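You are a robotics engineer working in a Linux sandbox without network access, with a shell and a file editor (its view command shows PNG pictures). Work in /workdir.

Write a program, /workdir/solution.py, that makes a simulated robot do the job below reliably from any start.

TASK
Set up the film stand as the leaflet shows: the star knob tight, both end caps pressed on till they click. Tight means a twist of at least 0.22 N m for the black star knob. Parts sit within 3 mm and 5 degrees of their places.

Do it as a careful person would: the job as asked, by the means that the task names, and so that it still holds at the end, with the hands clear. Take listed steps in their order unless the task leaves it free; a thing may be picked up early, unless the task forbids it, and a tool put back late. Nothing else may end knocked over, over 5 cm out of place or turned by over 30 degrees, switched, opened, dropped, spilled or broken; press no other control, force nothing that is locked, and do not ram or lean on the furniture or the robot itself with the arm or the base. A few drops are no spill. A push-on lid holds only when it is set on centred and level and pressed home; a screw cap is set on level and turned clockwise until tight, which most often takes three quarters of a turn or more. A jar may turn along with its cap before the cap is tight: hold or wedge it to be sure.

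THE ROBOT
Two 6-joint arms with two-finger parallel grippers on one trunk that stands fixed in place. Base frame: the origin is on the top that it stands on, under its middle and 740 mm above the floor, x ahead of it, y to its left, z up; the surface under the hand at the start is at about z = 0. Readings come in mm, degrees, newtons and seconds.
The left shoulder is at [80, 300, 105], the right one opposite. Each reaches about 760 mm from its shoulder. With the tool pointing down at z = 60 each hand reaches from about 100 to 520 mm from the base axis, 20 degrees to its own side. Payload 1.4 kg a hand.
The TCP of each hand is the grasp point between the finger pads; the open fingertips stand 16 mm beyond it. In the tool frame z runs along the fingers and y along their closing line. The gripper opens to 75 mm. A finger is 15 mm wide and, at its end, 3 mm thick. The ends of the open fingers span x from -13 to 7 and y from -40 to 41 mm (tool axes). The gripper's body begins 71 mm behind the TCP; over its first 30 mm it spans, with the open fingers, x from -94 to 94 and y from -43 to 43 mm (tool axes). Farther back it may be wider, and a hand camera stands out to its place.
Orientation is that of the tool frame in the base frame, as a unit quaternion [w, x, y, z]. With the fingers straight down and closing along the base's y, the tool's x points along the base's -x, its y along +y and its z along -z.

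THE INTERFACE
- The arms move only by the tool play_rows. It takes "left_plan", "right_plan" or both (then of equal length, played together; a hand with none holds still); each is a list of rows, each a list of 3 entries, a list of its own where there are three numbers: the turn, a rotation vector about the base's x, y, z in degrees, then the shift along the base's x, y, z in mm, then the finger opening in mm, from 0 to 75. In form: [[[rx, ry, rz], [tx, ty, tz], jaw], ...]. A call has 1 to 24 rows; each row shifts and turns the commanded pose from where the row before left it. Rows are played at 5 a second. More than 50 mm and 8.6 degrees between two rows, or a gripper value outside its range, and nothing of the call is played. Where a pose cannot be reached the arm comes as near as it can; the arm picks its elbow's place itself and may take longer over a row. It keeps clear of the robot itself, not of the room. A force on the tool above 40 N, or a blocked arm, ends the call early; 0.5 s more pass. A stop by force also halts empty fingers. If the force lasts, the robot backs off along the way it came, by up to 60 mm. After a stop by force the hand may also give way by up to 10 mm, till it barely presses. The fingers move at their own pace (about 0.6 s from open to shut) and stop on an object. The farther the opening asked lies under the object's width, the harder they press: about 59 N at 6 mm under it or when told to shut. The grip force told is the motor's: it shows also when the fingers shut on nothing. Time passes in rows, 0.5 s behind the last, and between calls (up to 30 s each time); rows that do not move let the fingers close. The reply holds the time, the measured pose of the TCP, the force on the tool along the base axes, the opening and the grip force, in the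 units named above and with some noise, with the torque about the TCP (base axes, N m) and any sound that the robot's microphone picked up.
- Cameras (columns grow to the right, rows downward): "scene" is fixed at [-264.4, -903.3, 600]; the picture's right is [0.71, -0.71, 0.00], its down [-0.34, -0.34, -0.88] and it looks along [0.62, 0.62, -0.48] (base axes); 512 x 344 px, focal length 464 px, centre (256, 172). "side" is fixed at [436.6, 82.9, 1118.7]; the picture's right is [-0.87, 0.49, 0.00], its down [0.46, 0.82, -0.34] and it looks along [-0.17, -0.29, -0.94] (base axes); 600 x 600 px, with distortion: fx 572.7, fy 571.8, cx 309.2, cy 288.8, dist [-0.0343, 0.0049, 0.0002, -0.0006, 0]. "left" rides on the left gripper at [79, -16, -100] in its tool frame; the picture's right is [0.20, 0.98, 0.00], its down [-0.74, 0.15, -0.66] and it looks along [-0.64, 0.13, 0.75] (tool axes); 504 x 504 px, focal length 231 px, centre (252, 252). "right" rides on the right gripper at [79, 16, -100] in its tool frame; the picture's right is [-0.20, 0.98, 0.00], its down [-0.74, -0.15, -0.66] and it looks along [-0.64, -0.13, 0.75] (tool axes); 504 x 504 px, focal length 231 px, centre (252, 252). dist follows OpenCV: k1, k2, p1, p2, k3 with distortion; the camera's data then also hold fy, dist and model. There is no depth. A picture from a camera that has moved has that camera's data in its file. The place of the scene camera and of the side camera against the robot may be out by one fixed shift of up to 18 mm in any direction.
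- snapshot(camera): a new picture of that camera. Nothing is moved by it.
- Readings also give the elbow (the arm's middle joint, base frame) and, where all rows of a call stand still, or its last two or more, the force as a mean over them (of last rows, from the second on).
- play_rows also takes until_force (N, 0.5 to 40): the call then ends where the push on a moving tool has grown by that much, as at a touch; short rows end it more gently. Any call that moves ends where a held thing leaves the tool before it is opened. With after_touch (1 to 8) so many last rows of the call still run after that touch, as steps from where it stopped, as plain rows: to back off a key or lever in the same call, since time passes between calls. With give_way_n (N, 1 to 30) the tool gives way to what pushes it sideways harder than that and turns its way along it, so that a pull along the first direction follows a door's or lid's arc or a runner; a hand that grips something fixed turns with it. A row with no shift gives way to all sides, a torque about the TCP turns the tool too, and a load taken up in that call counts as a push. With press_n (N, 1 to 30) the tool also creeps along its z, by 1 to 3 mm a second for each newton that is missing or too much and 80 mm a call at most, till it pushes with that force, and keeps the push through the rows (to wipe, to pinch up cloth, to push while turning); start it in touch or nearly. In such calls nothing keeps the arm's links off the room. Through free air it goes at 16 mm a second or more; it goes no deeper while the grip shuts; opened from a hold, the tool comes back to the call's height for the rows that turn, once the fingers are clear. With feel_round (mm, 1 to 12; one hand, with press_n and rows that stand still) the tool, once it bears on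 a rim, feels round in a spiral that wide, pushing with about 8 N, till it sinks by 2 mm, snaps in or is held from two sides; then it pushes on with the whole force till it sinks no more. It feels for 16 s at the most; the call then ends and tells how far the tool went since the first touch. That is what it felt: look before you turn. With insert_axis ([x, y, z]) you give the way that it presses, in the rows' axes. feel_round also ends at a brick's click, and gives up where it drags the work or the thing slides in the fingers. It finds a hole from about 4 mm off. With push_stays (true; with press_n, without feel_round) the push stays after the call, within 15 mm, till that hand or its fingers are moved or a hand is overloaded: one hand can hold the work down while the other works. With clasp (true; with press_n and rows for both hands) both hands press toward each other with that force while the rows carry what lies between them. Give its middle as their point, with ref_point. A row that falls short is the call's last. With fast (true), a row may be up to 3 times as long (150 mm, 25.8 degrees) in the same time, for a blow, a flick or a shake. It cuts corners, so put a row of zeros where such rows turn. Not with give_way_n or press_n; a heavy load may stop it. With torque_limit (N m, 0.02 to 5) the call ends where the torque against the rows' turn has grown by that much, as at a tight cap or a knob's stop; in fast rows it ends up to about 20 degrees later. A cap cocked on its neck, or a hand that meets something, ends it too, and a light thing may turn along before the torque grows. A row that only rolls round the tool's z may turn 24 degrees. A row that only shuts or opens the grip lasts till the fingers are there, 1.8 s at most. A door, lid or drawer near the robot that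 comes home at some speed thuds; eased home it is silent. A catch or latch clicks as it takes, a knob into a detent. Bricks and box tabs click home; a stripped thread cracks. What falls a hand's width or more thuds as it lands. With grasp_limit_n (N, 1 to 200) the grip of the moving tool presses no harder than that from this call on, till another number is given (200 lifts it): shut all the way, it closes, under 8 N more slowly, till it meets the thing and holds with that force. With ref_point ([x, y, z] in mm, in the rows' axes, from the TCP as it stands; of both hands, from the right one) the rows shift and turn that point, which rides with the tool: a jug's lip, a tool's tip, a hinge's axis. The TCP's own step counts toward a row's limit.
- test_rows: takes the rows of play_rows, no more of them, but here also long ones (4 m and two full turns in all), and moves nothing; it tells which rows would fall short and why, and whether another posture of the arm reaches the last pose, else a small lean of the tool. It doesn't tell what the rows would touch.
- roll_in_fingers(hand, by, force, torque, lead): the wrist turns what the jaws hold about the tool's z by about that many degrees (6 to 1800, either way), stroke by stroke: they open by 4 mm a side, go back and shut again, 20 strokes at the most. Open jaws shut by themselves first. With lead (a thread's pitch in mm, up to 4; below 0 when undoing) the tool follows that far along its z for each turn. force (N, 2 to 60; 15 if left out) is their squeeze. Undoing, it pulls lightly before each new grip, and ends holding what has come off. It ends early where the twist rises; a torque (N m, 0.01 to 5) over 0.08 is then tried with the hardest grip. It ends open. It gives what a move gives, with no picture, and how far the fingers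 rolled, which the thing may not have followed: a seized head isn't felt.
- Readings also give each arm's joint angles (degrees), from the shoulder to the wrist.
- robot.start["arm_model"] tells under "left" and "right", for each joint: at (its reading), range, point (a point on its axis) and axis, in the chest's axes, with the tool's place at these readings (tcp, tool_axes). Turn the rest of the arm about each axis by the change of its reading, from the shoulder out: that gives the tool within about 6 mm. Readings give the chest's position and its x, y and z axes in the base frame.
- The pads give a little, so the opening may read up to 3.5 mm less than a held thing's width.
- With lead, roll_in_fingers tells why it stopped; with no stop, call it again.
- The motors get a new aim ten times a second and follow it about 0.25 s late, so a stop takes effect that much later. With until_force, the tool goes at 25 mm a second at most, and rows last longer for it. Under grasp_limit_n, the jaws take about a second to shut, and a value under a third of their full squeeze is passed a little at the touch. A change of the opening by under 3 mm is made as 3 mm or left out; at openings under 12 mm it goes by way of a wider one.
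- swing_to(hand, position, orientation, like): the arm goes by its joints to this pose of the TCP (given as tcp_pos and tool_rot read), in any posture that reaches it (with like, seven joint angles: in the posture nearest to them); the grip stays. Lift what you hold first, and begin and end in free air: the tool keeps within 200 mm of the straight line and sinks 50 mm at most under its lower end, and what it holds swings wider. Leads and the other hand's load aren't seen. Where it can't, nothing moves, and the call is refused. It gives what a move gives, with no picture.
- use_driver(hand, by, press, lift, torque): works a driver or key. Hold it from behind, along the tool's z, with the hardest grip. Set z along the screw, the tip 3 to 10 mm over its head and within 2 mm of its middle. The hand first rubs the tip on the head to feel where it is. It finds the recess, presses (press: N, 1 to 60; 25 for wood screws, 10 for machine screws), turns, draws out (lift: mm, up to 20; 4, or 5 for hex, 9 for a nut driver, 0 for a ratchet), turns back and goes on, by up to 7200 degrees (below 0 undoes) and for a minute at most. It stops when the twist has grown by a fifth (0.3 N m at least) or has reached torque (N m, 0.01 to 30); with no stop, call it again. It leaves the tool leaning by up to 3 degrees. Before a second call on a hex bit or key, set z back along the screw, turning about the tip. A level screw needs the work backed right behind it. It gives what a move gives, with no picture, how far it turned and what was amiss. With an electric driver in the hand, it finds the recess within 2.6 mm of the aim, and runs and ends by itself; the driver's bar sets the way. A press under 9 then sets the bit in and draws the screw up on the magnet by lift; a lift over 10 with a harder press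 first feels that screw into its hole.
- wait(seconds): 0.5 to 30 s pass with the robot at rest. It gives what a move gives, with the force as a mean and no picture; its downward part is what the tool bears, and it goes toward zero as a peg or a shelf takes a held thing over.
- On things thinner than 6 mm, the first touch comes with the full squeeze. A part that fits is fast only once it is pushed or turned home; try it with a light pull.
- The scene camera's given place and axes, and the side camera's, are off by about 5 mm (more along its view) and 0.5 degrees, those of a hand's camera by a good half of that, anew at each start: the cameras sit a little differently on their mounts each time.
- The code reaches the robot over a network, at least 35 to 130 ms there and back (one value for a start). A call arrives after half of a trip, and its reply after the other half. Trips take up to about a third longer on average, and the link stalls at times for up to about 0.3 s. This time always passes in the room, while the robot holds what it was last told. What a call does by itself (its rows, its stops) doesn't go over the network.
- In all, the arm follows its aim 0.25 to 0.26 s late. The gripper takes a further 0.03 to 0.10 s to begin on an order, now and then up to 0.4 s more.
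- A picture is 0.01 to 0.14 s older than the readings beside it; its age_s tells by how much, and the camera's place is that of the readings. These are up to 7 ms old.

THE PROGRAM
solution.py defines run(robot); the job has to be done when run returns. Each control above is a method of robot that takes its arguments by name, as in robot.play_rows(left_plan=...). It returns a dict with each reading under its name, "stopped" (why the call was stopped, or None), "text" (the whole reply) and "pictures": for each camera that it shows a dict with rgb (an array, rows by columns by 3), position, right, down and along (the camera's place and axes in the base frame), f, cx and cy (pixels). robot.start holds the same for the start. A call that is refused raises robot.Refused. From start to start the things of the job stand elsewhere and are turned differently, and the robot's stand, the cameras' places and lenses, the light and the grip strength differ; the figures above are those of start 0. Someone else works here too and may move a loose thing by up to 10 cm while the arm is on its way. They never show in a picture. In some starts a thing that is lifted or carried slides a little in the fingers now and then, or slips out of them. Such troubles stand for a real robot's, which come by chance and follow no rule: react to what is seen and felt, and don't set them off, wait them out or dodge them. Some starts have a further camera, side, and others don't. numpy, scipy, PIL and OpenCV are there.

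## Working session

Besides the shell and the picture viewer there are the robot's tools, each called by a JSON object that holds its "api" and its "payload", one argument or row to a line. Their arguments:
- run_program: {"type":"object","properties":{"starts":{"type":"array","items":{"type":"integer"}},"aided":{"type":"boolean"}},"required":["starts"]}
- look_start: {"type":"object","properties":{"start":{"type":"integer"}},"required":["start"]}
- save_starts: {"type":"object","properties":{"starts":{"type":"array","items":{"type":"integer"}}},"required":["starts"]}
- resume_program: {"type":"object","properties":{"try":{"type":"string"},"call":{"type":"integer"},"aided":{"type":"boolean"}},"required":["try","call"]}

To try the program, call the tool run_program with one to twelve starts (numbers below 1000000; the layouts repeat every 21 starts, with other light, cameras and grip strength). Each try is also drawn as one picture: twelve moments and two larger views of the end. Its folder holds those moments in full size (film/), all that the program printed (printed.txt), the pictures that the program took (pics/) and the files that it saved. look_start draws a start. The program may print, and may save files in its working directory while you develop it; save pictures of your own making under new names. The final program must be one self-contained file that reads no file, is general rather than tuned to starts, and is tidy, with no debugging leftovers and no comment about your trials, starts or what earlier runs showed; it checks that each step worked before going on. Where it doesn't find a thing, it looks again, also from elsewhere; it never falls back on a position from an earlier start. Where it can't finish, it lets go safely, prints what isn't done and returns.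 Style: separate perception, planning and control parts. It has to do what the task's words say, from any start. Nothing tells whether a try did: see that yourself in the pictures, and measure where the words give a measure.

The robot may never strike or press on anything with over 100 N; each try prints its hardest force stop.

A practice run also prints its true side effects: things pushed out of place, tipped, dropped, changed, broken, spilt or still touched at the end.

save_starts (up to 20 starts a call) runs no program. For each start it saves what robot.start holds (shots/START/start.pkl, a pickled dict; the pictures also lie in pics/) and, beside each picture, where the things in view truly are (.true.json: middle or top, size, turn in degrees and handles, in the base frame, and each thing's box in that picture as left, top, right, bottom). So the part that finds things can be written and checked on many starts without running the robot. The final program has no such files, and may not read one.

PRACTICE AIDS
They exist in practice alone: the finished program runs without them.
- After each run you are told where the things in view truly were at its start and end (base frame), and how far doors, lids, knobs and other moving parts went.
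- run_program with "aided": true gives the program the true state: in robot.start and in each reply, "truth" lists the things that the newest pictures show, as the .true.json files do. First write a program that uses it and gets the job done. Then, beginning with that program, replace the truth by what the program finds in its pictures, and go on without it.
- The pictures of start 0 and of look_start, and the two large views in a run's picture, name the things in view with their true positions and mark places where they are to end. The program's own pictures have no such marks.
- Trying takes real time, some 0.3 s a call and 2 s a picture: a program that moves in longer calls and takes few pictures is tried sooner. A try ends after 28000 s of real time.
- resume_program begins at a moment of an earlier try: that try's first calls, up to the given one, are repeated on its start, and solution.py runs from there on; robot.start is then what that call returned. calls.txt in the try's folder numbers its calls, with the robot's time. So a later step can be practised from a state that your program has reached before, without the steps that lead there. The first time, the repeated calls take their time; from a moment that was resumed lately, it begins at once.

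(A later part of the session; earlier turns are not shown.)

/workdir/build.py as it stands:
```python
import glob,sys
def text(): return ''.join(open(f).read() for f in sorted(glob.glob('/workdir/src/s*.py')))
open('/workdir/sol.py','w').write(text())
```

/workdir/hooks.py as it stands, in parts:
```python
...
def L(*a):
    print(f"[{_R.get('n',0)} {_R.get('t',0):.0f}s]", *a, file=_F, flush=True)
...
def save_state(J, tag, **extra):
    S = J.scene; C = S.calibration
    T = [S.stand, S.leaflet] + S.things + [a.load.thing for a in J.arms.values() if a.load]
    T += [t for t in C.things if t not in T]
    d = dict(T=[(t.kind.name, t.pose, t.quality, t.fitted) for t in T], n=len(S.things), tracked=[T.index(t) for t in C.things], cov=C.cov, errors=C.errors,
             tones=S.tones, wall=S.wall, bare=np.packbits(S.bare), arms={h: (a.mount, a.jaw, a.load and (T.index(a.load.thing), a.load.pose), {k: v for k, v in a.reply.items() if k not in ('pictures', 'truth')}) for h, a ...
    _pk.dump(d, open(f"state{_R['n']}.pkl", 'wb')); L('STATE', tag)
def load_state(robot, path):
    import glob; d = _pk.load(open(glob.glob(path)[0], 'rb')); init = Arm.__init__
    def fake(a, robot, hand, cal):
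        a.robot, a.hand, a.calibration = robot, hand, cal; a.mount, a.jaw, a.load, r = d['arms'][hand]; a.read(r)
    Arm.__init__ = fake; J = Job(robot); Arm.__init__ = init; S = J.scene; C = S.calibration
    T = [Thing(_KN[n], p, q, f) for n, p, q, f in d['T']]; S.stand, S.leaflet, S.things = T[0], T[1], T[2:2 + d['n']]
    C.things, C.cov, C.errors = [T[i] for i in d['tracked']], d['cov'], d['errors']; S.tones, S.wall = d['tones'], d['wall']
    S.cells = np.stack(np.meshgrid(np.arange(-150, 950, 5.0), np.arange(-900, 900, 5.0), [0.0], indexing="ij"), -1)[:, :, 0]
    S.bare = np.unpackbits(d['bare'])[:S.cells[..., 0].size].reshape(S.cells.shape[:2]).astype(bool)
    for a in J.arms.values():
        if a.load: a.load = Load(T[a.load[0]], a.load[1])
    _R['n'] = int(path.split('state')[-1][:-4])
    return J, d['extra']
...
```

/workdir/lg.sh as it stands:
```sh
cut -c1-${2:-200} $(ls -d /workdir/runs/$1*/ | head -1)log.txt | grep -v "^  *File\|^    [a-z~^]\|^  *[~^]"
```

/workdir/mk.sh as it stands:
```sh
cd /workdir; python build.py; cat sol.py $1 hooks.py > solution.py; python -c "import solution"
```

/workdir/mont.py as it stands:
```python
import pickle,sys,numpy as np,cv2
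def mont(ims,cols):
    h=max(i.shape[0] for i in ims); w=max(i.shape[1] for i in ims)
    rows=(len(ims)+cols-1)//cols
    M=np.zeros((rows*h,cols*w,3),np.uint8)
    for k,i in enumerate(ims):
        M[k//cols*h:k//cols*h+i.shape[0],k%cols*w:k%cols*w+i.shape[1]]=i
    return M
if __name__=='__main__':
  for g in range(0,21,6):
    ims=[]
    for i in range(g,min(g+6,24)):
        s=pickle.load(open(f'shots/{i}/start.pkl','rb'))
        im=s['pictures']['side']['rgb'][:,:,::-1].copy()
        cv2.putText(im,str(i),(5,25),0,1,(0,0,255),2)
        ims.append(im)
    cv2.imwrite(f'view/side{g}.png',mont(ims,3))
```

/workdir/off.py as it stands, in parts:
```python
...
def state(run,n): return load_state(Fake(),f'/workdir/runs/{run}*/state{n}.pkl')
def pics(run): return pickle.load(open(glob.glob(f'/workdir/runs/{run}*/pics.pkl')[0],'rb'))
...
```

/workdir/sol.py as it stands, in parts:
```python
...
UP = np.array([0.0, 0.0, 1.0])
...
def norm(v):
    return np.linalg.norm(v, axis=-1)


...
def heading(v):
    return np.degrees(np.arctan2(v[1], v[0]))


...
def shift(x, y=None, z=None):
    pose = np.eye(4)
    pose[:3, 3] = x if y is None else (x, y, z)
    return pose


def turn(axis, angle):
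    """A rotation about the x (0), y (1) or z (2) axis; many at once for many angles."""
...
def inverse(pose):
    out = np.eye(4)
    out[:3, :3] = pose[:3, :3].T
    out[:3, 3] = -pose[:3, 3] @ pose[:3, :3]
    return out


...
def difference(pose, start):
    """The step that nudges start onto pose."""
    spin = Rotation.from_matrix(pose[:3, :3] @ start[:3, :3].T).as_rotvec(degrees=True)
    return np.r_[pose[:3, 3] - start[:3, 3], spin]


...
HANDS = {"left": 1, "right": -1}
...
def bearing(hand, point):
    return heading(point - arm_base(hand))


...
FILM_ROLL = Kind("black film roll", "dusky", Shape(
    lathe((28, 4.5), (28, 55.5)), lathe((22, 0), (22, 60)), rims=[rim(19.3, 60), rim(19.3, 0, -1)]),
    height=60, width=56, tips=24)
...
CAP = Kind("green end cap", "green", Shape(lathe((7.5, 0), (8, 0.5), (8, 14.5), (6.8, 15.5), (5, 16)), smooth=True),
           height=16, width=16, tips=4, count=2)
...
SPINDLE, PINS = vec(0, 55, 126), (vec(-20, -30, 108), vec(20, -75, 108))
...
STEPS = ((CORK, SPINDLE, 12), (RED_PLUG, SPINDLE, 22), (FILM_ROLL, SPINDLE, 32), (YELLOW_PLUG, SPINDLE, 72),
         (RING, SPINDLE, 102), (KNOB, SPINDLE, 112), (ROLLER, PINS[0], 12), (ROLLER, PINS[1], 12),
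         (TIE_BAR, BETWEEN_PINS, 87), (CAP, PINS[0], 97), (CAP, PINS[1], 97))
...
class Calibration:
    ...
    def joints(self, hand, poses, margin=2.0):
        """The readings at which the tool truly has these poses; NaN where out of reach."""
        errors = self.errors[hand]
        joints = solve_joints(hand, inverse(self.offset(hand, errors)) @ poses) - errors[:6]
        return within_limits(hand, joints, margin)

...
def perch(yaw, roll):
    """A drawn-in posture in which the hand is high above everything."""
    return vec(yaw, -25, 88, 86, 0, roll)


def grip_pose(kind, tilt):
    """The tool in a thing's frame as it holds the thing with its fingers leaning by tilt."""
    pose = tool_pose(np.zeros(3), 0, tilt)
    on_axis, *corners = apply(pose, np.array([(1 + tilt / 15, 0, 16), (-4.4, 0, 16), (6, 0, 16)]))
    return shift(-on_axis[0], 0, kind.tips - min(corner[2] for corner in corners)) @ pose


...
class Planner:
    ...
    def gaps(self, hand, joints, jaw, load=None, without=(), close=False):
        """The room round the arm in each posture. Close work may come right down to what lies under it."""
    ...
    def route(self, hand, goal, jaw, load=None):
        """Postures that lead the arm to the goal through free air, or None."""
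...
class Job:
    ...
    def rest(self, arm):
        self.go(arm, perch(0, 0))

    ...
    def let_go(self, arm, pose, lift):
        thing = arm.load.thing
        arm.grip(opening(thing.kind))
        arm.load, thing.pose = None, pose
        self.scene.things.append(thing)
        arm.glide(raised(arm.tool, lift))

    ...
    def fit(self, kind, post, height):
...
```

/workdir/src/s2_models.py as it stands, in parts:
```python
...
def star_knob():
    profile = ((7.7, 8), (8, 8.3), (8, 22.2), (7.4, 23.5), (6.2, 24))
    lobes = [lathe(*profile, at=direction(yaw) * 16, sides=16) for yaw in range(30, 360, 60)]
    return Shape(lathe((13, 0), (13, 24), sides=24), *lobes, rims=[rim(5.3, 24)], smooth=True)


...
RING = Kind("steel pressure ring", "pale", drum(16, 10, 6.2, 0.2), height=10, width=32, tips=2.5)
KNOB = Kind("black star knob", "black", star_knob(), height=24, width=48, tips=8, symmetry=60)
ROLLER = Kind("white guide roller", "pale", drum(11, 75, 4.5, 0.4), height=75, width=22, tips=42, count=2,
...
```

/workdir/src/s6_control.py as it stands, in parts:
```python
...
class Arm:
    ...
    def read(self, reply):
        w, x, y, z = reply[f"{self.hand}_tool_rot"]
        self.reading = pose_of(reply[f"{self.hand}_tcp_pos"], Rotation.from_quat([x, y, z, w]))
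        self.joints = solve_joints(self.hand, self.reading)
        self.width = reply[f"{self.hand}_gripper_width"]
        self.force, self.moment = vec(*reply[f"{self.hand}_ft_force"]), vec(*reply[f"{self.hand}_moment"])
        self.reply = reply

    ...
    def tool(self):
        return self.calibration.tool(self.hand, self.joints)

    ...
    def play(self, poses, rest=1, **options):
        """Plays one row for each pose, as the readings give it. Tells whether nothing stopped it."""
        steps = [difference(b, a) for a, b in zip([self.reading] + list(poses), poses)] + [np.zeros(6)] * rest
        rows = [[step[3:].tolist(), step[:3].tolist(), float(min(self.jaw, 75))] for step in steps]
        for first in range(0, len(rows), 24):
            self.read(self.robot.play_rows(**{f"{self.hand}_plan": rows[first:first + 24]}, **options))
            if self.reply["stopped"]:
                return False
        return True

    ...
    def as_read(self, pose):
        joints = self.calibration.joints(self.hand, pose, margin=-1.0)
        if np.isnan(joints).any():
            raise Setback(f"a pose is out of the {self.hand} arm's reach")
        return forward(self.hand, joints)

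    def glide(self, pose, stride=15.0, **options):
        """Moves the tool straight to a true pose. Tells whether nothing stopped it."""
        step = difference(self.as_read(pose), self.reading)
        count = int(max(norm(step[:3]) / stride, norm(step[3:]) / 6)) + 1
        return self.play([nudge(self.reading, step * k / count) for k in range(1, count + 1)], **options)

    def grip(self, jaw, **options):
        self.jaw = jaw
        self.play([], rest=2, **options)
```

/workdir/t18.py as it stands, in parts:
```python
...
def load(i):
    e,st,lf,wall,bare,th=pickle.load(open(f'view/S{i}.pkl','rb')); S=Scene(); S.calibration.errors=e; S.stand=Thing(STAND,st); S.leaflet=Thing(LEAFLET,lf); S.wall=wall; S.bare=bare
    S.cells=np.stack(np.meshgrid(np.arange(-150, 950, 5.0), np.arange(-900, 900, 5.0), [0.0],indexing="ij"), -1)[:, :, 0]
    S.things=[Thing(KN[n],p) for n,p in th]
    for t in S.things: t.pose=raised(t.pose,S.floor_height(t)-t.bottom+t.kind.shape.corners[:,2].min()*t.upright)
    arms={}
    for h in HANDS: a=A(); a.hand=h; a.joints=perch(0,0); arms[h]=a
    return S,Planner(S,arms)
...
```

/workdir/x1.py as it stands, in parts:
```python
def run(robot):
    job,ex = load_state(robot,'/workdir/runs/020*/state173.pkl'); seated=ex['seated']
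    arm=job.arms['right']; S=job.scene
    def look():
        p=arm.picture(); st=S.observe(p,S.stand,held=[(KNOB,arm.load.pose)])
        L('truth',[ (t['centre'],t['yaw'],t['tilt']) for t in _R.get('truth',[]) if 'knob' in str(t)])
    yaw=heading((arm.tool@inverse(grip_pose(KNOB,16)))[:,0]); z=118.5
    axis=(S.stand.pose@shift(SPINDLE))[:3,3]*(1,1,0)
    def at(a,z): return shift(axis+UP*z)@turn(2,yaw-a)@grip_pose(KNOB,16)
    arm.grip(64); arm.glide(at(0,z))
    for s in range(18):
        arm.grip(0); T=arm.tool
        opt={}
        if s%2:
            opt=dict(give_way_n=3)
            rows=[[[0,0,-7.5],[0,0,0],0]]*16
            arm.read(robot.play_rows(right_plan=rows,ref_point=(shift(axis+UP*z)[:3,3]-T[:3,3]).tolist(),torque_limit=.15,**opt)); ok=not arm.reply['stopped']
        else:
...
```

```bash
cd /workdir
python - <<'E'
import re
s=open('src/s2_models.py').read()
s=s.replace("for yaw in range(30, 360, 60)","for yaw in range(0, 360, 60)").replace("height=24, width=48, tips=8","height=24, width=42, tips=8")
open('src/s2_models.py','w').write(s)
s=open('src/s6_control.py').read()
s=s.replace('''        steps = [difference(b, a) for a, b in zip([self.reading] + list(poses), poses)] + [np.zeros(6)] * rest
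        rows = [[step[3:].tolist(), step[:3].tolist(), float(min(self.jaw, 75))] for step in steps]
''','''        rows = []
        for step in [difference(b, a) for a, b in zip([self.reading] + list(poses), poses)] + [np.zeros(6)] * rest:
            parts = int(max(norm(step[:3]) / 49, norm(step[3:]) / 8.5)) + 1
            rows += [[(step[3:] / parts).tolist(), (step[:3] / parts).tolist(), float(min(self.jaw, 75))]] * parts
''')
open('src/s6_control.py','w').write(s)
s=open('hooks.py').read()
s=s.replace("a.read(r)\n","a.read(robot.start if robot.start and 'left_tcp_pos' in robot.start else r)\n")
open('hooks.py','w').write(s)
s=open('x1.py').read()
s=s.replace("z=118.5","z=114").replace("yaw=heading((arm.tool@inverse(grip_pose(KNOB,16)))[:,0]);","yaw=heading((arm.tool@inverse(grip_pose(KNOB,16)))[:,0])+120;").replace("if s%2:","if 0:")
s=s.replace("arm.grip(64); arm.glide(at(0,z))","arm.grip(64); arm.play([arm.as_read(at(7.5*k,z)) for k in range(15,-1,-1)])")
open('x1.py','w').write(s)
E
bash mk.sh x1.py
```

```text
(no output)
```

{"api": "resume_program", "payload": {
  "try": "021_start0",
  "call": 216,
  "aided": true
}}

```text
start 0: the program ran to its end; ended at 512 s after 32 calls; force stops 0; side effects: film knob is still touched; picture: runs/022_start0/film.png
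truly, at the start (base frame, mm): cork brake disc middle [344.0, 16.0, 5.0], turned -126.0 degrees; red core plug middle [520.0, 46.0, 15.0], turned 92.0 degrees; black film roll middle [454.0, -71.0, 30.0], turned 80.0 degrees; yellow core plug middle [146.0, -27.0, 15.0], turned 171.0 degrees; steel pressure ring middle [390.0, 150.0, 5.0], turned -4.0 degrees; white guide roller middle [481.0, -252.0, 38.0], turned 125.0 degrees; white guide roller middle [253.0, -227.0, 38.0], turned -173.0 degrees; tie bar middle [238.0, -198.0, 5.0], turned 162.0 degrees; black star knob middle [371.0, -678.0, 12.0], turned -105.0 degrees; green end cap middle [250.0, -327.0, 8.0], turned -105.0 degrees; green end cap middle [266.0, -587.0, 8.0], turned 151.0 degrees; roller holder middle [420.0, -485.0, 20.0], turned -90.0 degrees; leaflet middle [634.0, -231.0, 133.0], turned -97.0 degrees
truly, at the end (base frame, mm): cork brake disc middle [370.0, -200.0, 17.0], turned -168.0 degrees; red core plug middle [369.0, -201.0, 37.0], turned 85.0 degrees; black film roll middle [370.0, -200.0, 62.0], turned 62.0 degrees; yellow core plug middle [370.0, -200.0, 87.0], turned 103.0 degrees; steel pressure ring middle [370.0, -200.0, 107.0], turned -52.0 degrees; white guide roller middle [481.0, -252.0, 38.0], turned 125.0 degrees; white guide roller middle [253.0, -227.0, 38.0], turned -173.0 degrees; tie bar middle [238.0, -198.0, 5.0], turned 162.0 degrees; black star knob middle [370.0, -200.0, 124.0], turned 9.0 degrees; green end cap middle [250.0, -327.0, 8.0], turned -105.0 degrees; green end cap middle [266.0, -587.0, 8.0], turned 151.0 degrees; leaflet middle [634.0, -231.0, 133.0], turned -97.0 degrees; roller holder middle [420.0, -485.0, 20.0], turned -90.0 degrees
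```

```bash
cd /workdir; bash lg.sh 022 330 | sed "s/'ref_point': [^]]*\]//" | grep -v "^left_\|^right_\|obs film\|load q\|grip 64\|r 2 \["
```

```text
[176 436s] grip 0 40.7 [-4.2  0.2 -0.3]
[177 441s]    r 17 [-2.5  4.1 -1.2] {'torque_limit': 0.15} [369.1, -195.5, 140.4] F [-3.2, -1.3, -0.1] M [-0.04, 0.02, 0.02] w 40.6 []
[177 441s] stroke 0 [-0.08  0.67  0.62  0.27  0.55  0.46] None
[180 448s] grip 0 40.7 [-3.6  0.   0.3]
[181 455s]    r 17 [-2.1  4.5  0.3] {'torque_limit': 0.15} [368.9, -195.0, 138.5] F [-5.9, -2.9, 0.2] M [0.38, -0.62, 0.06] w 40.6 []
[181 455s] stroke 1 [-0.27  1.17 -0.76  0.36  0.75  0.44] None
[184 462s] grip 0 40.6 [-3.6 -0.4  0.4]
[185 469s]    r 17 [-2.5  4.2 -1.1] {'torque_limit': 0.15} [369.4, -195.7, 139.1] F [-6.3, -2.2, 0.5] M [0.38, -0.78, -0.01] w 40.6 []
[185 469s] stroke 2 [0.23 0.48 0.34 0.39 0.72 0.19] None
[188 474s] truth [([370.0, -200.0, 125.0], -53.0, 0)]
[189 476s] grip 0 40.6 [1.3 1.1 3.1]
[190 483s]    r 17 [-2.2  5.   0.5] {'torque_limit': 0.15} [368.5, -194.2, 137.6] F [-3.4, -3.8, -5.1] M [0.76, -0.33, 0.07] w 40.6 []
[190 483s] stroke 3 [-0.67  1.96 -0.63  0.63  1.25  0.3 ] None
[193 490s] grip 0 40.6 [1.3 0.4 0.9]
[194 494s]    r 17 [-2.6  2.7 -0.8] {'torque_limit': 0.15} [369.8, -197.0, 137.8] F [-1.6, -2.6, 0.5] M [-0.02, 0.15, 0.07] w 40.6 []
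[194 494s] stroke 4 [ 0.65 -0.81 -0.02  0.17  0.1   0.61] None
[197 501s] grip 0 40.7 [-3.6  0.2  0.3]
[198 504s]    r 17 [-2.5  4.1 -0.1] {'torque_limit': 0.15} [369.6, -198.7, 137.8] F [-0.7, -1.1, 0.6] M [0.26, -0.2, -0.07] w 40.6 ['stopped in row 7 (right hand): the torque grew by the amount asked; the commanded pose is now the measured one']
[198 504s] stroke 5 [-0.7  -2.08  0.17 -0.07  0.02 73.17] stopped in row 7 (right hand): the torque grew by the amount asked; the commanded pose is now the measured one
[198 504s] STATE x
[199 504s] truth [([370.0, -200.0, 124.0], 20.0, 0)]
[199 504s] a 46.8295520655495
[200 506s]    r 4 [-0.1  0.1 -0. ] {} [369.6, -199.0, 137.6] F [-0.1, -1.2, 1.6] M [0.03, -0.08, 0.2] w 40.6 []
[200 506s] a 47.53547738327727
[201 507s]    r 4 [-0.1  0.1 -0. ] {} [369.6, -199.0, 137.8] F [0.8, -0.1, -0.4] M [-0.08, 0.0, 0.26] w 40.6 []
[201 507s] a 50.24790703972874
[202 508s]    r 4 [-0.1  0.1 -0. ] {} [369.2, -198.2, 137.8] F [2.0, -1.1, 1.8] M [-0.02, 0.21, 0.27] w 40.6 []
[202 508s] a 52.916713120541196
[203 510s]    r 4 [-0.   0.1 -0. ] {} [369.0, -197.8, 137.5] F [-1.6, -2.5, -0.3] M [0.18, 0.11, 0.38] w 40.6 []
[203 510s] a 55.83862662486476
[204 511s]    r 4 [-0.   0.1 -0. ] {} [369.2, -198.1, 137.5] F [-4.2, -3.4, 0.1] M [0.67, -0.4, 0.46] w 40.6 []
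[204 511s] a 58.40507996541828
[205 511s] truth [([370.0, -200.0, 124.0], 9.0, 0)]
[205 511s] real 67.14785146713257
```

```bash
cd /workdir
cat > x1.py <<'E'

def run(robot):
    job,ex = load_state(robot,'/workdir/runs/022*/state198.pkl'); seated=ex['seated']
    arm=job.arms['right']; S=job.scene; _R['v']=1
    axis=(S.stand.pose@shift(SPINDLE))[:3,3]*(1,1,0); T0=arm.tool; A=shift(axis)
    for k in range(1,17):
        arm.play([arm.as_read(A@turn(2,-3.5*k)@inverse(A)@T0)],rest=3)
        L('a',difference(arm.tool,T0)[5])
        if 'crack' in arm.reply['text']: break
E
bash mk.sh x1.py
```

```text
(no output)
```

{"api": "resume_program", "payload": {
  "try": "022_start0",
  "call": 198
}}

```text
start 0: the program ran to its end; ended at 396 s after 13 calls; force stops 0; side effects: film knob is still touched; picture: runs/023_start0/film.png
truly, at the start (base frame, mm): cork brake disc middle [344.0, 16.0, 5.0], turned -126.0 degrees; red core plug middle [520.0, 46.0, 15.0], turned 92.0 degrees; black film roll middle [454.0, -71.0, 30.0], turned 80.0 degrees; yellow core plug middle [146.0, -27.0, 15.0], turned 171.0 degrees; steel pressure ring middle [390.0, 150.0, 5.0], turned -4.0 degrees; white guide roller middle [481.0, -252.0, 38.0], turned 125.0 degrees; white guide roller middle [253.0, -227.0, 38.0], turned -173.0 degrees; tie bar middle [238.0, -198.0, 5.0], turned 162.0 degrees; black star knob middle [371.0, -678.0, 12.0], turned -105.0 degrees; green end cap middle [250.0, -327.0, 8.0], turned -105.0 degrees; green end cap middle [266.0, -587.0, 8.0], turned 151.0 degrees; roller holder middle [420.0, -485.0, 20.0], turned -90.0 degrees; leaflet middle [634.0, -231.0, 133.0], turned -97.0 degrees
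truly, at the end (base frame, mm): cork brake disc middle [370.0, -200.0, 17.0], turned -168.0 degrees; red core plug middle [369.0, -201.0, 37.0], turned 86.0 degrees; black film roll middle [370.0, -200.0, 62.0], turned 62.0 degrees; yellow core plug middle [370.0, -200.0, 87.0], turned 103.0 degrees; steel pressure ring middle [370.0, -200.0, 107.0], turned -51.0 degrees; white guide roller middle [481.0, -252.0, 38.0], turned 125.0 degrees; white guide roller middle [253.0, -227.0, 38.0], turned -173.0 degrees; tie bar middle [238.0, -198.0, 5.0], turned 162.0 degrees; black star knob middle [370.0, -200.0, 128.0], turned 23.0 degrees; green end cap middle [250.0, -327.0, 8.0], turned -105.0 degrees; green end cap middle [266.0, -587.0, 8.0], turned 151.0 degrees; leaflet middle [634.0, -231.0, 133.0], turned -97.0 degrees; roller holder middle [420.0, -485.0, 20.0], turned -90.0 degrees
 run
    arm.play([arm.as_read(A@turn(2,-3.5*k)@inverse(A)@T0)],rest=3)
              ~~~~~~~~~~~^^^^^^^^^^^^^^^^^^^^^^^^^^^^^^^^
  File "solution.py", line 1290, in as_read
    raise Setback(f"a pose is out of the {self.hand} arm's reach")
<run_path>.Setback: a pose is out of the right arm's reach
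```

```bash
cd /workdir; bash lg.sh 023 330 | sed 's/.* F /F /' | paste - -
```

```text
F [-4.4, -3.5, -0.4] M [0.6, -0.35, 0.02] w 40.6 []	[199 378s] a -4.263169542096531
F [-5.8, -3.3, 0.1] M [0.7, -0.39, 0.05] w 40.6 []	[200 380s] a -6.835950624583166
F [-5.2, -3.8, 0.8] M [0.68, -0.64, 0.06] w 40.6 []	[201 381s] a -10.917361304242027
F [-0.7, -0.6, -0.4] M [0.13, 0.01, 0.05] w 40.6 []	[202 383s] a -13.07224139703593
F [0.9, 0.4, 1.9] M [0.11, 0.1, 0.04] w 40.6 []	[203 384s] a -17.87654176022798
F [-7.3, -3.0, -0.6] M [0.49, -0.96, 0.07] w 40.6 []	[204 386s] a -21.048298676426754
F [-3.6, -1.7, 0.0] M [0.17, -0.12, 0.04] w 40.6 []	[205 387s] a -24.118533591504647
F [-4.9, -2.4, -0.7] M [0.27, -0.02, 0.03] w 40.6 []	[206 388s] a -28.15191208096852
F [-5.5, -1.1, -1.5] M [0.0, -0.17, 0.05] w 40.6 []	[207 390s] a -31.204185032925803
F [-5.3, -3.0, 0.3] M [0.12, -0.2, 0.06] w 40.6 []	[208 391s] a -35.14616211602498
F [-5.4, -1.7, -0.7] M [-0.01, -0.05, 0.03] w 40.6 []	[209 393s] a -38.35024875079877
F [-2.7, -1.3, 0.0] M [-0.01, 0.14, 0.06] w 40.6 []	[210 394s] a -41.846450800773844
F [-3.0, -0.9, -0.5] M [-0.11, 0.41, 0.03] w 40.6 []	[211 396s] a -45.29177210417451
[211 396s] Traceback (most recent call last):	<run_path>.Setback: a pose is out of the right arm's reach
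	[211 396s] real 11.478281021118164
```

{"api": "resume_program", "payload": {
  "try": "022_start0",
  "call": 241
}}

```text
start 0: the program ran to its end; ended at 527 s after 16 calls; force stops 0; side effects: film knob is still touched; picture: runs/024_start0/film.png
truly, at the start (base frame, mm): cork brake disc middle [344.0, 16.0, 5.0], turned -126.0 degrees; red core plug middle [520.0, 46.0, 15.0], turned 92.0 degrees; black film roll middle [454.0, -71.0, 30.0], turned 80.0 degrees; yellow core plug middle [146.0, -27.0, 15.0], turned 171.0 degrees; steel pressure ring middle [390.0, 150.0, 5.0], turned -4.0 degrees; white guide roller middle [481.0, -252.0, 38.0], turned 125.0 degrees; white guide roller middle [253.0, -227.0, 38.0], turned -173.0 degrees; tie bar middle [238.0, -198.0, 5.0], turned 162.0 degrees; black star knob middle [371.0, -678.0, 12.0], turned -105.0 degrees; green end cap middle [250.0, -327.0, 8.0], turned -105.0 degrees; green end cap middle [266.0, -587.0, 8.0], turned 151.0 degrees; roller holder middle [420.0, -485.0, 20.0], turned -90.0 degrees; leaflet middle [634.0, -231.0, 133.0], turned -97.0 degrees
truly, at the end (base frame, mm): cork brake disc middle [370.0, -200.0, 17.0], turned -168.0 degrees; red core plug middle [369.0, -201.0, 37.0], turned 85.0 degrees; black film roll middle [370.0, -200.0, 62.0], turned 62.0 degrees; yellow core plug middle [370.0, -200.0, 87.0], turned 103.0 degrees; steel pressure ring middle [370.0, -200.0, 107.0], turned -52.0 degrees; white guide roller middle [481.0, -252.0, 38.0], turned 125.0 degrees; white guide roller middle [253.0, -227.0, 38.0], turned -173.0 degrees; tie bar middle [238.0, -198.0, 5.0], turned 162.0 degrees; black star knob middle [370.0, -200.0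, 124.0], turned -32.0 degrees; green end cap middle [250.0, -327.0, 8.0], turned -105.0 degrees; green end cap middle [266.0, -587.0, 8.0], turned 151.0 degrees; leaflet middle [634.0, -231.0, 133.0], turned -97.0 degrees; roller holder middle [420.0, -485.0, 20.0], turned -90.0 degrees
```

```bash
cd /workdir; bash lg.sh 024 330 | sed 's/.* F /F /' | paste - -
```

```text
F [-0.4, -0.4, 1.7] M [-0.03, -0.13, 0.16] w 40.6 []	[199 505s] a -1.1879500838607717
F [-2.3, -2.1, 0.1] M [0.42, -0.19, 0.31] w 40.6 []	[200 507s] a -6.341042164997049
F [-3.4, -1.8, 0.3] M [0.28, -0.41, 0.41] w 40.6 []	[201 508s] a -10.290836905542655
F [0.9, -2.1, 0.1] M [-0.1, 0.42, 0.42] w 40.6 []	[202 510s] a -13.298683374252938
F [-1.3, -1.7, 1.0] M [-0.15, -0.02, 0.57] w 40.6 []	[203 511s] a -16.997342180808538
F [-3.7, -4.1, -1.1] M [0.58, -0.38, 0.65] w 40.6 []	[204 512s] a -20.47258764110299
F [4.3, 0.4, 0.9] M [0.01, 0.47, 0.75] w 40.7 []	[205 514s] a -23.958152395559807
F [-2.4, -4.1, -0.4] M [0.35, -0.47, 0.85] w 40.7 []	[206 515s] a -27.415786333156863
F [1.4, -1.6, 0.1] M [0.11, 0.06, 0.99] w 40.7 []	[207 517s] a -30.76256896907573
F [3.8, 0.1, 2.7] M [-0.18, 0.56, 1.09] w 40.7 []	[208 518s] a -34.1323738151107
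F [-3.0, -5.2, -0.6] M [0.49, -0.32, 1.39] w 40.7 []	[209 520s] a -37.89715899393561
F [1.8, 0.1, 0.5] M [-0.45, 0.64, 1.3] w 40.7 []	[210 521s] a -41.164925442743034
F [0.6, -2.4, 0.4] M [-0.22, 0.58, 1.45] w 40.7 []	[211 523s] a -44.931267156510756
F [-1.4, -5.2, 0.5] M [0.3, -0.12, 1.63] w 40.7 []	[212 524s] a -48.73917173612206
F [2.4, -3.3, 0.0] M [0.07, 0.49, 1.77] w 40.7 []	[213 526s] a -51.48758105341114
F [0.7, -1.4, 0.9] M [-0.41, 0.67, 1.87] w 40.9 []	[214 527s] a -54.87189513926511
[214 527s] real 26.666199207305908	
```

```bash
cd /workdir
bash lg.sh 015 150 | grep "load\|transfer\|obs [^f]\|stopped" | cut -c1-130
```

```text
[52 75s] transfer cork brake disc [347.19  18.45   0.  ] right 8 cost 8.1 lift 80/125
[54 108s] obs cork brake disc q0.96 sh1.00 [345.4  19.2   0.4] [345.3  18.9   0.2]
[56 110s] obs cork brake disc q0.96 sh1.00 [344.4  20.1   0.5] [344.9  19.5   0.2]
[61 118s] load q0.91 sh0.85 shift [-0.8 -0.2 -0.4  0.1 -0.5  0. ] at [  0.25  55.29 139.8 ]
[63 120s] load q0.93 sh0.85 shift [-0.  0.  0.  0. -0.  0.] at [ -0.43  54.9  135.72]
[69 130s] transfer red core plug [520.97  49.6    0.  ] right 32 cost 8.4 lift 95/115
[71 133s] obs red core plug q0.80 sh1.00 [520.5  48.3   0.8] [520.3  48.    0.2]
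[73 135s] obs red core plug q0.82 sh1.00 [521.2  48.3   0.8] [520.7  48.1   0.2]
[78 143s] load q0.67 sh0.92 shift [-1.4 -0.2  0.4 -0.1 -0.3  0. ] at [ -1.17  53.59 134.99]
[80 144s] load q0.68 sh0.92 shift [-0. -0.  0. -0. -0.  0.] at [ -1.26  53.58 133.3 ]
[86 156s] transfer black film roll [458.94 -68.99   0.  ] right 16 cost 3.0 lift 105/105
[88 158s] obs black film roll q0.78 sh1.00 [456.1 -68.8  -1.2] [456.4 -68.4  -0.5]
[90 160s] obs black film roll q0.70 sh1.00 [455.9 -66.8  -1. ] [456.3 -67.6  -0.7]
[95 168s] load q0.61 sh0.89 shift [-1.  -0.5  1.1  0.  -0.1 -0.1] at [ -1.52  55.75 139.01]
[97 169s] load q0.63 sh0.89 shift [-0. -0. -0.  0. -0. -0.] at [ -0.11  53.34 133.19]
[103 181s] transfer yellow core plug [148.43 -26.     0.  ] right 8 cost 2.3 lift 65/65
[105 185s] obs yellow core plug q0.88 sh1.00 [146.8 -23.7   0.5] [146.9 -23.8   0.3]
[107 186s] obs yellow core plug q0.95 sh1.00 [145.5 -23.5   0.5] [146.2 -23.8   0.4]
[112 196s] load q0.94 sh0.87 shift [-0.7 -0.1 -0.5 -0.3 -0.4 -0. ] at [ -0.88  55.59 141.03]
[114 198s] load q0.91 sh0.87 shift [ 0.2  0.  -0.3 -0.2  0.2 -0. ] at [ -0.2   54.81 134.54]
[120 207s] transfer steel pressure ring [390.63 153.01   0.  ] right 32 cost 5.1 lift 35/35
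[122 210s] obs steel pressure ring q0.61 sh1.00 [391.  153.2   0.7] [391.  152.9   0.2]
[124 212s] obs steel pressure ring q0.51 sh1.00 [391.5 152.8   0.9] [391.1 152.6   0.3]
[129 220s] load q0.64 sh0.81 shift [-1.5 -0.3  0.1 -0.  -1.6 -0. ] at [  0.87  55.17 141.41]
[131 222s] load q0.65 sh0.80 shift [-0.3 -0.   0.4 -0.1 -0.1  0. ] at [ -1.97  54.45 133.05]
[137 230s] transfer black star knob [ 378.76 -684.33    0.  ] right 16 cost 3.1 lift 25/25
[139 234s] obs black star knob q0.70 sh1.00 [ 374.7 -684.5    1.7] [ 374.5 -683.8    0.7]
[141 236s] obs black star knob None [ 374.5 -683.8    0.7]
```

```bash
cd /workdir; sed -i "s/^def load_state(robot, path):/def load_state(robot, path, n=None):/; s/_R\['n'\] = int(path.split('state')\[-1\]\[:-4\])/_R['n'] = n or int(path.split('state')[-1][:-4])/" hooks.py
cat > x1.py <<'E'

def run(robot):
    job,ex = load_state(robot,'/workdir/runs/022*/state198.pkl',247)
    arm=job.arms['right']; S=job.scene
    t=arm.load.thing; job.let_go(arm,S.stand.pose@shift(0,55,112),25); t.fitted=True
    def sp(arm,seat,seated):
        L('rel',difference(arm.tool,seated)); save_state(job,'on',seated=seated)
        if arm.load.thing.kind is CAP:
            for f in (8,14,20,26,30):
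                arm.play([],rest=8,press_n=f,insert_axis=[0,0,-1]); L('rel',difference(arm.tool,seated))
                if arm.clicked: break
    job.special=sp
    for s in STEPS[6:]: job.fit(*s)
    job.rest(arm)
E
bash mk.sh x1.py
```

```text
(no output)
```

{"api": "resume_program", "payload": {
  "try": "022_start0",
  "call": 247
}}

```text
start 0: the program ran to its end; ended at 666 s after 98 calls; force stops 0; side effects: none; picture: runs/025_start0/film.png
truly, at the start (base frame, mm): cork brake disc middle [344.0, 16.0, 5.0], turned -126.0 degrees; red core plug middle [520.0, 46.0, 15.0], turned 92.0 degrees; black film roll middle [454.0, -71.0, 30.0], turned 80.0 degrees; yellow core plug middle [146.0, -27.0, 15.0], turned 171.0 degrees; steel pressure ring middle [390.0, 150.0, 5.0], turned -4.0 degrees; white guide roller middle [481.0, -252.0, 38.0], turned 125.0 degrees; white guide roller middle [253.0, -227.0, 38.0], turned -173.0 degrees; tie bar middle [238.0, -198.0, 5.0], turned 162.0 degrees; black star knob middle [371.0, -678.0, 12.0], turned -105.0 degrees; green end cap middle [250.0, -327.0, 8.0], turned -105.0 degrees; green end cap middle [266.0, -587.0, 8.0], turned 151.0 degrees; roller holder middle [420.0, -485.0, 20.0], turned -90.0 degrees; leaflet middle [634.0, -231.0, 133.0], turned -97.0 degrees
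truly, at the end (base frame, mm): cork brake disc middle [370.0, -200.0, 17.0], turned -168.0 degrees; red core plug middle [369.0, -201.0, 37.0], turned 85.0 degrees; black film roll middle [370.0, -200.0, 62.0], turned 62.0 degrees; yellow core plug middle [370.0, -200.0, 87.0], turned 103.0 degrees; steel pressure ring middle [370.0, -200.0, 107.0], turned -52.0 degrees; white guide roller middle [350.0, -285.0, 50.0], turned 96.0 degrees; white guide roller middle [390.0, -330.0, 50.0], turned 112.0 degrees; tie bar middle [369.0, -307.0, 92.0], turned 131.0 degrees; black star knob middle [370.0, -200.0, 124.0], turned 9.0 degrees; green end cap middle [350.0, -285.0, 106.0], turned -67.0 degrees; green end cap middle [390.0, -330.0, 106.0], turned -167.0 degrees; roller holder middle [420.0, -485.0, 20.0], turned -90.0 degrees; leaflet middle [634.0, -231.0, 133.0], turned -97.0 degrees
```

```bash
cd /workdir; bash lg.sh 025 230 | sed "s/, 'insert_axis': .0, 0, -1.//; s/the force on the tool changed.*//"
```

```text
[248 513s] grip 59 58.7 [ 0.1 -1.2 -0.4]
[249 514s] transfer white guide roller [ 485.08 -251.22    0.  ] right 8 cost 3.0 lift 107/107
[251 518s] obs white guide roller q0.87 sh1.00 [ 483.  -250.4   -0. ] [ 482.8 -250.5   -0.1]
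[253 520s] obs white guide roller q0.53 sh1.00 [ 483.6 -250.2    0.2] [ 483.2 -250.3   -0. ]
[254 522s]    r 5 [  3.3  -0.  -16.6] {'until_force': 12} [481.8, -250.8, 61.1] F [1.7, 0.2, 1.8] M [0.02, 0.03, 0.04] w 38.6 []
[255 523s] grip 0.0 20.9 [ 0.4 -0.1 -1. ]
[256 525s] STATE taken white guide roller
[258 528s] obs film stand q0.97 sh0.73 [ 372.8 -255.7   -0.3] [ 372.7 -254.3   -0.2]
[258 528s] load q0.84 sh0.58 shift [-0.6  0.1  0.1  0.1 -0.1  0. ] at [-23.04 -28.61 117.16]
[260 529s] obs film stand q0.97 sh0.74 [ 372.7 -255.2   -0.4] [ 372.7 -254.3   -0.2]
[260 529s] load q0.85 sh0.59 shift [-0.   0.   0.1 -0.   0.1  0. ] at [-21.08 -32.31 115.51]
[263 533s]    r 6 [-1.2  0.3 -8.3] {'until_force': 8} [351.1, -285.5, 161.5] F [2.6, 0.5, 1.8] M [0.04, 0.01, -0.03] w 20.9 []
[264 538s]    r 19 [ -0.5  -0.6 -89.8] {'until_force': 8} [350.4, -285.1, 72.7] F [-0.6, 0.1, 1.7] M [0.01, 0.04, 0.0] w 20.9 []
[264 538s] rel [-0.2   1.    0.96  0.03 -0.23 -0.09]
[264 538s] STATE on
[265 539s] grip 39 38.8 [ 1.6 -0.2  1.4]
[266 541s] STATE fitted white guide roller
[266 541s] transfer white guide roller [ 255.99 -226.42    0.  ] right 8 cost 2.7 lift 107/107
[268 545s] obs white guide roller q0.51 sh1.00 [ 255.7 -225.6    0.2] [ 255.8 -225.5    0.1]
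[270 547s] obs white guide roller q0.41 sh1.00 [ 255.7 -225.8    0.2] [ 255.8 -225.7    0.1]
[271 549s]    r 5 [  0.5  -1.  -19.3] {'until_force': 12} [254.0, -224.4, 58.7] F [-0.6, 0.6, 1.0] M [0.0, -0.01, -0.03] w 38.8 []
[272 550s] grip 0.0 20.9 [ 0.2 -0.3  0.3]
[273 552s] STATE taken white guide roller
[275 556s] obs film stand q0.98 sh0.45 [ 372.1 -254.8   -0.4] [ 372.6 -254.4   -0.3]
[275 556s] load q0.75 sh0.55 shift [ 0.3  0.5 -0.3 -0.1  0.   0.1] at [ 18.33 -75.02 121.77]
[277 557s] obs film stand q0.94 sh0.45 [ 372.  -254.2   -0.4] [ 372.6 -254.4   -0.3]
[277 557s] load q0.79 sh0.56 shift [ 0.  -0.  -0.1  0.  -0.   0. ] at [ 19.26 -74.78 117.6 ]
[280 561s]    r 6 [ 0.5  0.2 -8.1] {'until_force': 8} [390.3, -330.5, 160.6] F [2.1, -0.9, 1.3] M [0.01, 0.02, 0.0] w 20.9 []
[281 566s]    r 20 [ -1.4  -0.1 -90.1] {'until_force': 8} [389.2, -330.1, 72.9] F [1.2, 0.0, 0.7] M [0.04, 0.06, 0.03] w 20.9 []
[281 566s] rel [ 0.26  0.45  2.34 -0.17 -0.43 -0.2 ]
[281 566s] STATE on
[282 567s] grip 39 38.8 [-1.9 -0.1 -0.8]
[283 569s] STATE fitted white guide roller
[283 569s] transfer tie bar [ 240.62 -197.64    0.  ] right 8 cost 3.1 lift 32/32
[285 572s] obs tie bar q0.82 sh1.00 [ 240.5 -197.3    0.1] [ 240.5 -197.3    0.1]
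[287 574s] obs tie bar q0.76 sh1.00 [ 240.9 -197.7    0.8] [ 240.7 -197.5    0.3]
[288 576s]    r 5 [  0.1  -0.4 -16.9] {'until_force': 12} [237.2, -196.3, 18.3] F [-1.0, 0.5, 1.0] M [-0.02, -0.01, -0.01] w 41.9 []
[289 577s] grip 0.0 23.0 [-1.5  0.8  3.5]
[290 579s] STATE taken tie bar
[292 583s] obs film stand q1.00 sh0.26 [ 372.4 -254.5   -0.4] [ 372.6 -254.4   -0.4]
[292 583s] load q0.75 sh0.69 shift [-0.4  0.2  0.4 -0.1  0.4 -0.4] at [  0.88 -53.01 120.59]
[294 585s] obs film stand q1.00 sh0.25 [ 372.3 -254.4   -0.4] [ 372.6 -254.4   -0.4]
[294 585s] load q0.70 sh0.69 shift [-0.2 -0.1  0.3 -0.1 -0.2 -0.1] at [ -1.28 -52.69 115.59]
[297 588s]    r 5 [-0.  -0.3 -7.7] {'until_force': 8} [369.8, -306.7, 121.0] F [1.2, -0.3, 0.4] M [0.01, 0.06, -0.02] w 23.0 []
[298 590s]    r 5 [ -0.7  -0.1 -15.3] {'until_force': 8} [369.2, -306.8, 105.9] F [1.0, -0.4, 1.3] M [0.01, 0.0, -0.01] w 23.0 []
[298 590s] rel [ 0.14 -0.04  0.22 -0.01 -0.09 -0.15]
[298 590s] STATE on
[299 591s] grip 41 40.9 [ 0.2  1.1 -0.2]
[300 593s] STATE fitted tie bar
[300 593s] transfer green end cap [ 252.44 -326.49    0.  ] right 8 cost 2.5 lift 22/22
[302 597s] obs green end cap q1.00 sh1.00 [ 252.5 -326.6   -0.2] [ 252.5 -326.6   -0.1]
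[304 598s] obs green end cap q1.00 sh1.00 [ 252.4 -327.1   -0.3] [ 252.5 -326.9   -0.2]
[305 600s]    r 5 [  1.2   0.1 -17.9] {'until_force': 12} [248.5, -328.1, 20.4] F [-0.5, 0.2, 0.8] M [-0.05, 0.0, -0.02] w 32.9 []
[306 602s] grip 0.0 14.8 [-0.8 -0.9  0.9]
[307 603s] STATE taken green end cap
[309 606s] obs film stand q0.96 sh0.54 [ 372.9 -254.6   -0.4] [ 372.6 -254.4   -0.3]
[309 606s] load q1.00 sh0.40 shift [-1.3 -0.1  1.2 -0.  -0.  -0. ] at [-17.41 -30.27 120.16]
[311 608s] obs film stand q0.93 sh0.54 [ 372.9 -254.6   -0.3] [ 372.6 -254.4   -0.3]
[311 608s] load q1.00 sh0.39 shift [-0.4 -0.1  0.6 -0.  -0.1 -0. ] at [-20.38 -30.59 115.17]
[314 611s]    r 5 [ 0.1 -0.3 -8. ] {'until_force': 8} [349.3, -284.1, 124.9] F [1.9, -0.3, 3.0] M [0.07, 0.03, -0.04] w 14.8 []
[315 612s]    r 3 [-0.6 -1.  -6.8] {'until_force': 8} [349.4, -284.4, 117.7] F [1.5, 0.6, 1.5] M [0.02, 0.01, -0.04] w 14.8 []
[315 612s] rel [ 0.7   0.7  -0.45  0.3  -0.12  0.17]
[315 612s] STATE on
[316 615s]    r 8 [0. 0. 0.] {'press_n': 8} [349.5, -284.6, 115.8] F [2.2, 0.1, 10.7] M [0.02, 0.06, -0.01] w 14.8 ['heard: snap']
[316 615s] rel [ 0.82  0.5  -2.37  0.3  -0.35  0.17]
[317 617s]    r 8 [0. 0. 0.] {'press_n': 14} [349.3, -284.2, 115.3] F [1.4, -0.6, 14.8] M [-0.04, 0.1, 0.02] w 14.8 []
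[317 617s] rel [ 0.62  0.89 -2.9   0.29 -0.69  0.17]
[318 619s]    r 8 [0. 0. 0.] {'press_n': 20} [349.6, -284.8, 115.0] F [1.6, 1.4, 20.2] M [-0.04, 0.13, 0.02] w 14.8 []
[318 619s] rel [ 0.92  0.3  -3.21  0.29 -0.69  0.17]
[319 621s]    r 8 [0. 0. 0.] {'press_n': 26} [347.8, -284.6, 112.8] F [0.1, -1.2, 24.3] M [-0.05, 0.09, 0.0] w 14.8 []
[319 621s] rel [-0.86  0.5  -5.38  0.29 -0.58  0.17]
[320 624s]    r 8 [0. 0. 0.] {'press_n': 30} [347.7, -284.6, 109.8] F [-1.0, 0.0, 27.9] M [0.0, 0.06, -0.03] w 14.8 []
[320 624s] rel [-0.94  0.5  -8.41  0.29 -0.81  0.17]
[321 626s] grip 33 32.8 [-0.3 -0.3  0.6]
[322 628s] STATE fitted green end cap
[322 628s] transfer green end cap [ 270.21 -588.93    0.  ] right 8 cost 2.3 lift 22/22
[324 632s] obs green end cap q1.00 sh1.00 [ 268.9 -589.2   -0.2] [ 268.9 -589.3   -0.1]
[326 634s] obs green end cap q1.00 sh1.00 [ 269.2 -590.    -0.2] [ 269.  -589.7   -0.2]
[327 636s]    r 5 [  0.3  -0.6 -17. ] {'until_force': 12} [261.7, -594.4, 22.6] F [0.6, 0.5, 1.0] M [0.02, 0.01, -0.01] w 32.8 []
[328 637s] grip 0.0 14.7 [-0.4 -0.1  0.3]
[329 638s] STATE taken green end cap
[331 643s] obs film stand q0.86 sh0.30 [ 372.5 -254.5   -0.4] [ 372.6 -254.3   -0.3]
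[331 643s] load q0.96 sh0.47 shift [-0.5 -0.1  0.7 -0.  -0.1 -0. ] at [ 19.39 -73.78 120.78]
[333 644s] obs film stand q0.90 sh0.28 [ 372.4 -254.5   -0.4] [ 372.6 -254.3   -0.3]
[333 644s] load q1.00 sh0.47 shift [-0.3 -0.   0.4  0.  -0.1 -0. ] at [ 19.99 -75.23 115.4 ]
[336 648s]    r 6 [-0.1  0.3 -8.9] {'until_force': 8} [391.7, -330.3, 122.8] F [3.5, -0.4, 1.0] M [0.02, 0.0, 0.06] w 14.7 []
[337 649s]    r 2 [-1.3 -0.2 -3.4] {'until_force': 8} [391.4, -331.3, 121.3] F [0.4, -0.9, 0.0] M [-0.04, -0.01, 0.02] w 14.7 []
[337 649s] rel [ 0.99 -0.75  1.86  0.07 -0.47 -0.3 ]
[337 649s] STATE on
[338 651s]    r 8 [0. 0. 0.] {'press_n': 8} [391.7, -331.3, 117.1] F [0.3, 0.3, 7.7] M [-0.03, 0.13, 0.02] w 14.7 ['heard: snap']
[338 651s] rel [ 1.32 -0.76 -2.37 -0.06 -0.69 -0.19]
[339 653s]    r 8 [0. 0. 0.] {'press_n': 14} [391.8, -330.6, 116.5] F [3.3, 0.0, 15.2] M [0.0, 0.14, 0.02] w 14.7 []
[339 653s] rel [ 1.42 -0.08 -2.99 -0.19 -0.92 -0.08]
[340 656s]    r 8 [0. 0. 0.] {'press_n': 20} [391.7, -331.0, 115.9] F [2.0, 0.3, 20.2] M [0.03, 0.16, -0.04] w 14.7 []
[340 656s] rel [ 1.33 -0.46 -3.62 -0.07 -1.27 -0.19]
[341 658s]    r 8 [0. 0. 0.] {'press_n': 26} [390.4, -330.5, 113.8] F [0.0, -0.5, 24.4] M [0.03, 0.18, 0.03] w 14.7 []
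[341 658s] rel [ 0.04  0.02 -5.69 -0.18 -1.03 -0.19]
[342 660s]    r 8 [0. 0. 0.] {'press_n': 30} [390.5, -330.9, 110.1] F [0.6, 0.7, 28.8] M [0.05, 0.25, 0.04] w 14.7 []
[342 660s] rel [ 0.18 -0.38 -9.41 -0.19 -1.16 -0.19]
[343 662s] grip 33 32.8 [-0.2  0.7 -0.6]
[344 664s] STATE fitted green end cap
[345 666s] real 88.76505613327026
```

```bash
cd /workdir
ls runs/016_start15; tail -22 runs/016_start15/log.txt | cut -c1-200; cat x2.py
```

```text
calls.txt
film
film.png
log.txt
pics
pics.pkl
printed.txt
solution.py
state52.pkl
[52 71s] survey 12 [] minq 0.6861199545313456
[52 71s] STATE survey
[58 107s] green end cap 3
[67 125s] tie bar 4
[82 151s] red core plug 7
[92 164s] yellow core plug 5
[105 187s] white guide roller 6
[110 194s] steel pressure ring 2
[119 206s] black star knob 4
[120 208s] the left arm has no free way
[120 208s] the left arm has no free way
[120 208s] the left arm has no free way
[120 208s] the left arm has no free way
[120 208s] black film roll 0
[120 208s] real 132.364399433136

def run(robot):
    job = Job(robot); job.survey(); P=job.planner; S=job.scene; seen=set()
    for t in list(S.things):
        if t.kind in (HOLDER,CORK) or t.kind in seen: continue
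        seen.add(t.kind); h=min(HANDS,key=lambda h:norm(arm_base(h)-t.place)); arm=job.ready(h); arm.jaw=75.
        b=bearing(h,t.place); n=0
        for tilt,yaw,z in ((-15,0,30),(5,-50,20),(5,50,20),(25,0,20),(25,45,20),(44,0,15),(44,-30,15),(15,0,60)):
            pose=shift(t.place+UP*z)@turn(2,b+yaw)@grip_pose(t.kind,tilt); q=job.calibration.joints(h,pose)
            if np.isnan(q).any() or P.gaps(h,q[None],75)[0]<4: continue
            try: job.go(arm,q)
            except Setback as e: L(e); continue
            p=arm.picture(); _keep('set',p,job.calibration.camera(p),t.kind,t.pose,None); n+=1
        L(t.kind.name,n)
```

```bash
cd /workdir; cat > t22.py <<'E'
from off import *
J,_=state('016_start15',52); S=J.scene; P=J.planner
for t in S.things: print(t.kind.name,t.place)
print(S.stand.place,heading(S.stand.pose[:,0]),S.leaflet.place,S.wall)
ps=pics('016_start15'); 
for h in HANDS:
    d=[d for d in ps if d['hand']==h][-1]; print(h,d['kind'],d['joints'])
t=next(t for t in S.things if t.kind is FILM_ROLL); h='left'; b=bearing(h,t.place)
for q0 in (perch(0,0),[d for d in ps if d['hand']==h][-1]['joints']):
  J.arms[h].joints=q0; J.arms['right'].joints=perch(0,0)
  for tilt,yaw,z in ((-15,0,30),(5,-50,20),(5,50,20),(25,0,20),(25,45,20),(44,0,15),(44,-30,15),(15,0,60)):
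    pose=shift(t.place+UP*z)@turn(2,b+yaw)@grip_pose(t.kind,tilt); q=J.calibration.joints(h,pose)
    if np.isnan(q).any(): continue
    g=P.gaps(h,q[None],75)[0]; t0=_t.time(); r=P.route(h,q,75) if g>=4 else None
    print(tilt,yaw,q,g,r and len(r),_t.time()-t0)
E
python -W ignore t22.py
```

```text
green end cap [432.4   35.83   0.  ]
cork brake disc [320.81 265.26   0.  ]
green end cap [ 177.46 -180.18    0.  ]
tie bar [360.72 -20.12   0.  ]
red core plug [534.72 235.97   0.  ]
yellow core plug [239.82 365.16   0.  ]
white guide roller [ 133.46 -103.66    0.  ]
white guide roller [ 92.01 -51.15   0.  ]
steel pressure ring [643.92 421.52   0.  ]
black star knob [ 317.35 -191.49    0.  ]
roller holder [238.39 -74.89   0.  ]
black film roll [587.04 315.31   0.  ]
[364.21 124.54  -0.01] -44.69464705582773 [553.77 -39.89  -0.26] 592.3888853633047
left steel pressure ring [ 17.81  48.8   64.32  27.32 -24.51 -27.4 ]
right black star knob [ 21.17   0.31 114.05  53.47   0.69   1.28]Traceback (most recent call last):
  File "/workdir/t22.py", line 14, in <module>
    g=P.gaps(h,q[None],75)[0]; t0=_t.time(); r=P.route(h,q,75) if g>=4 else None
                                  ^^
NameError: name '_t' is not defined. Did you mean: '_'?
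```

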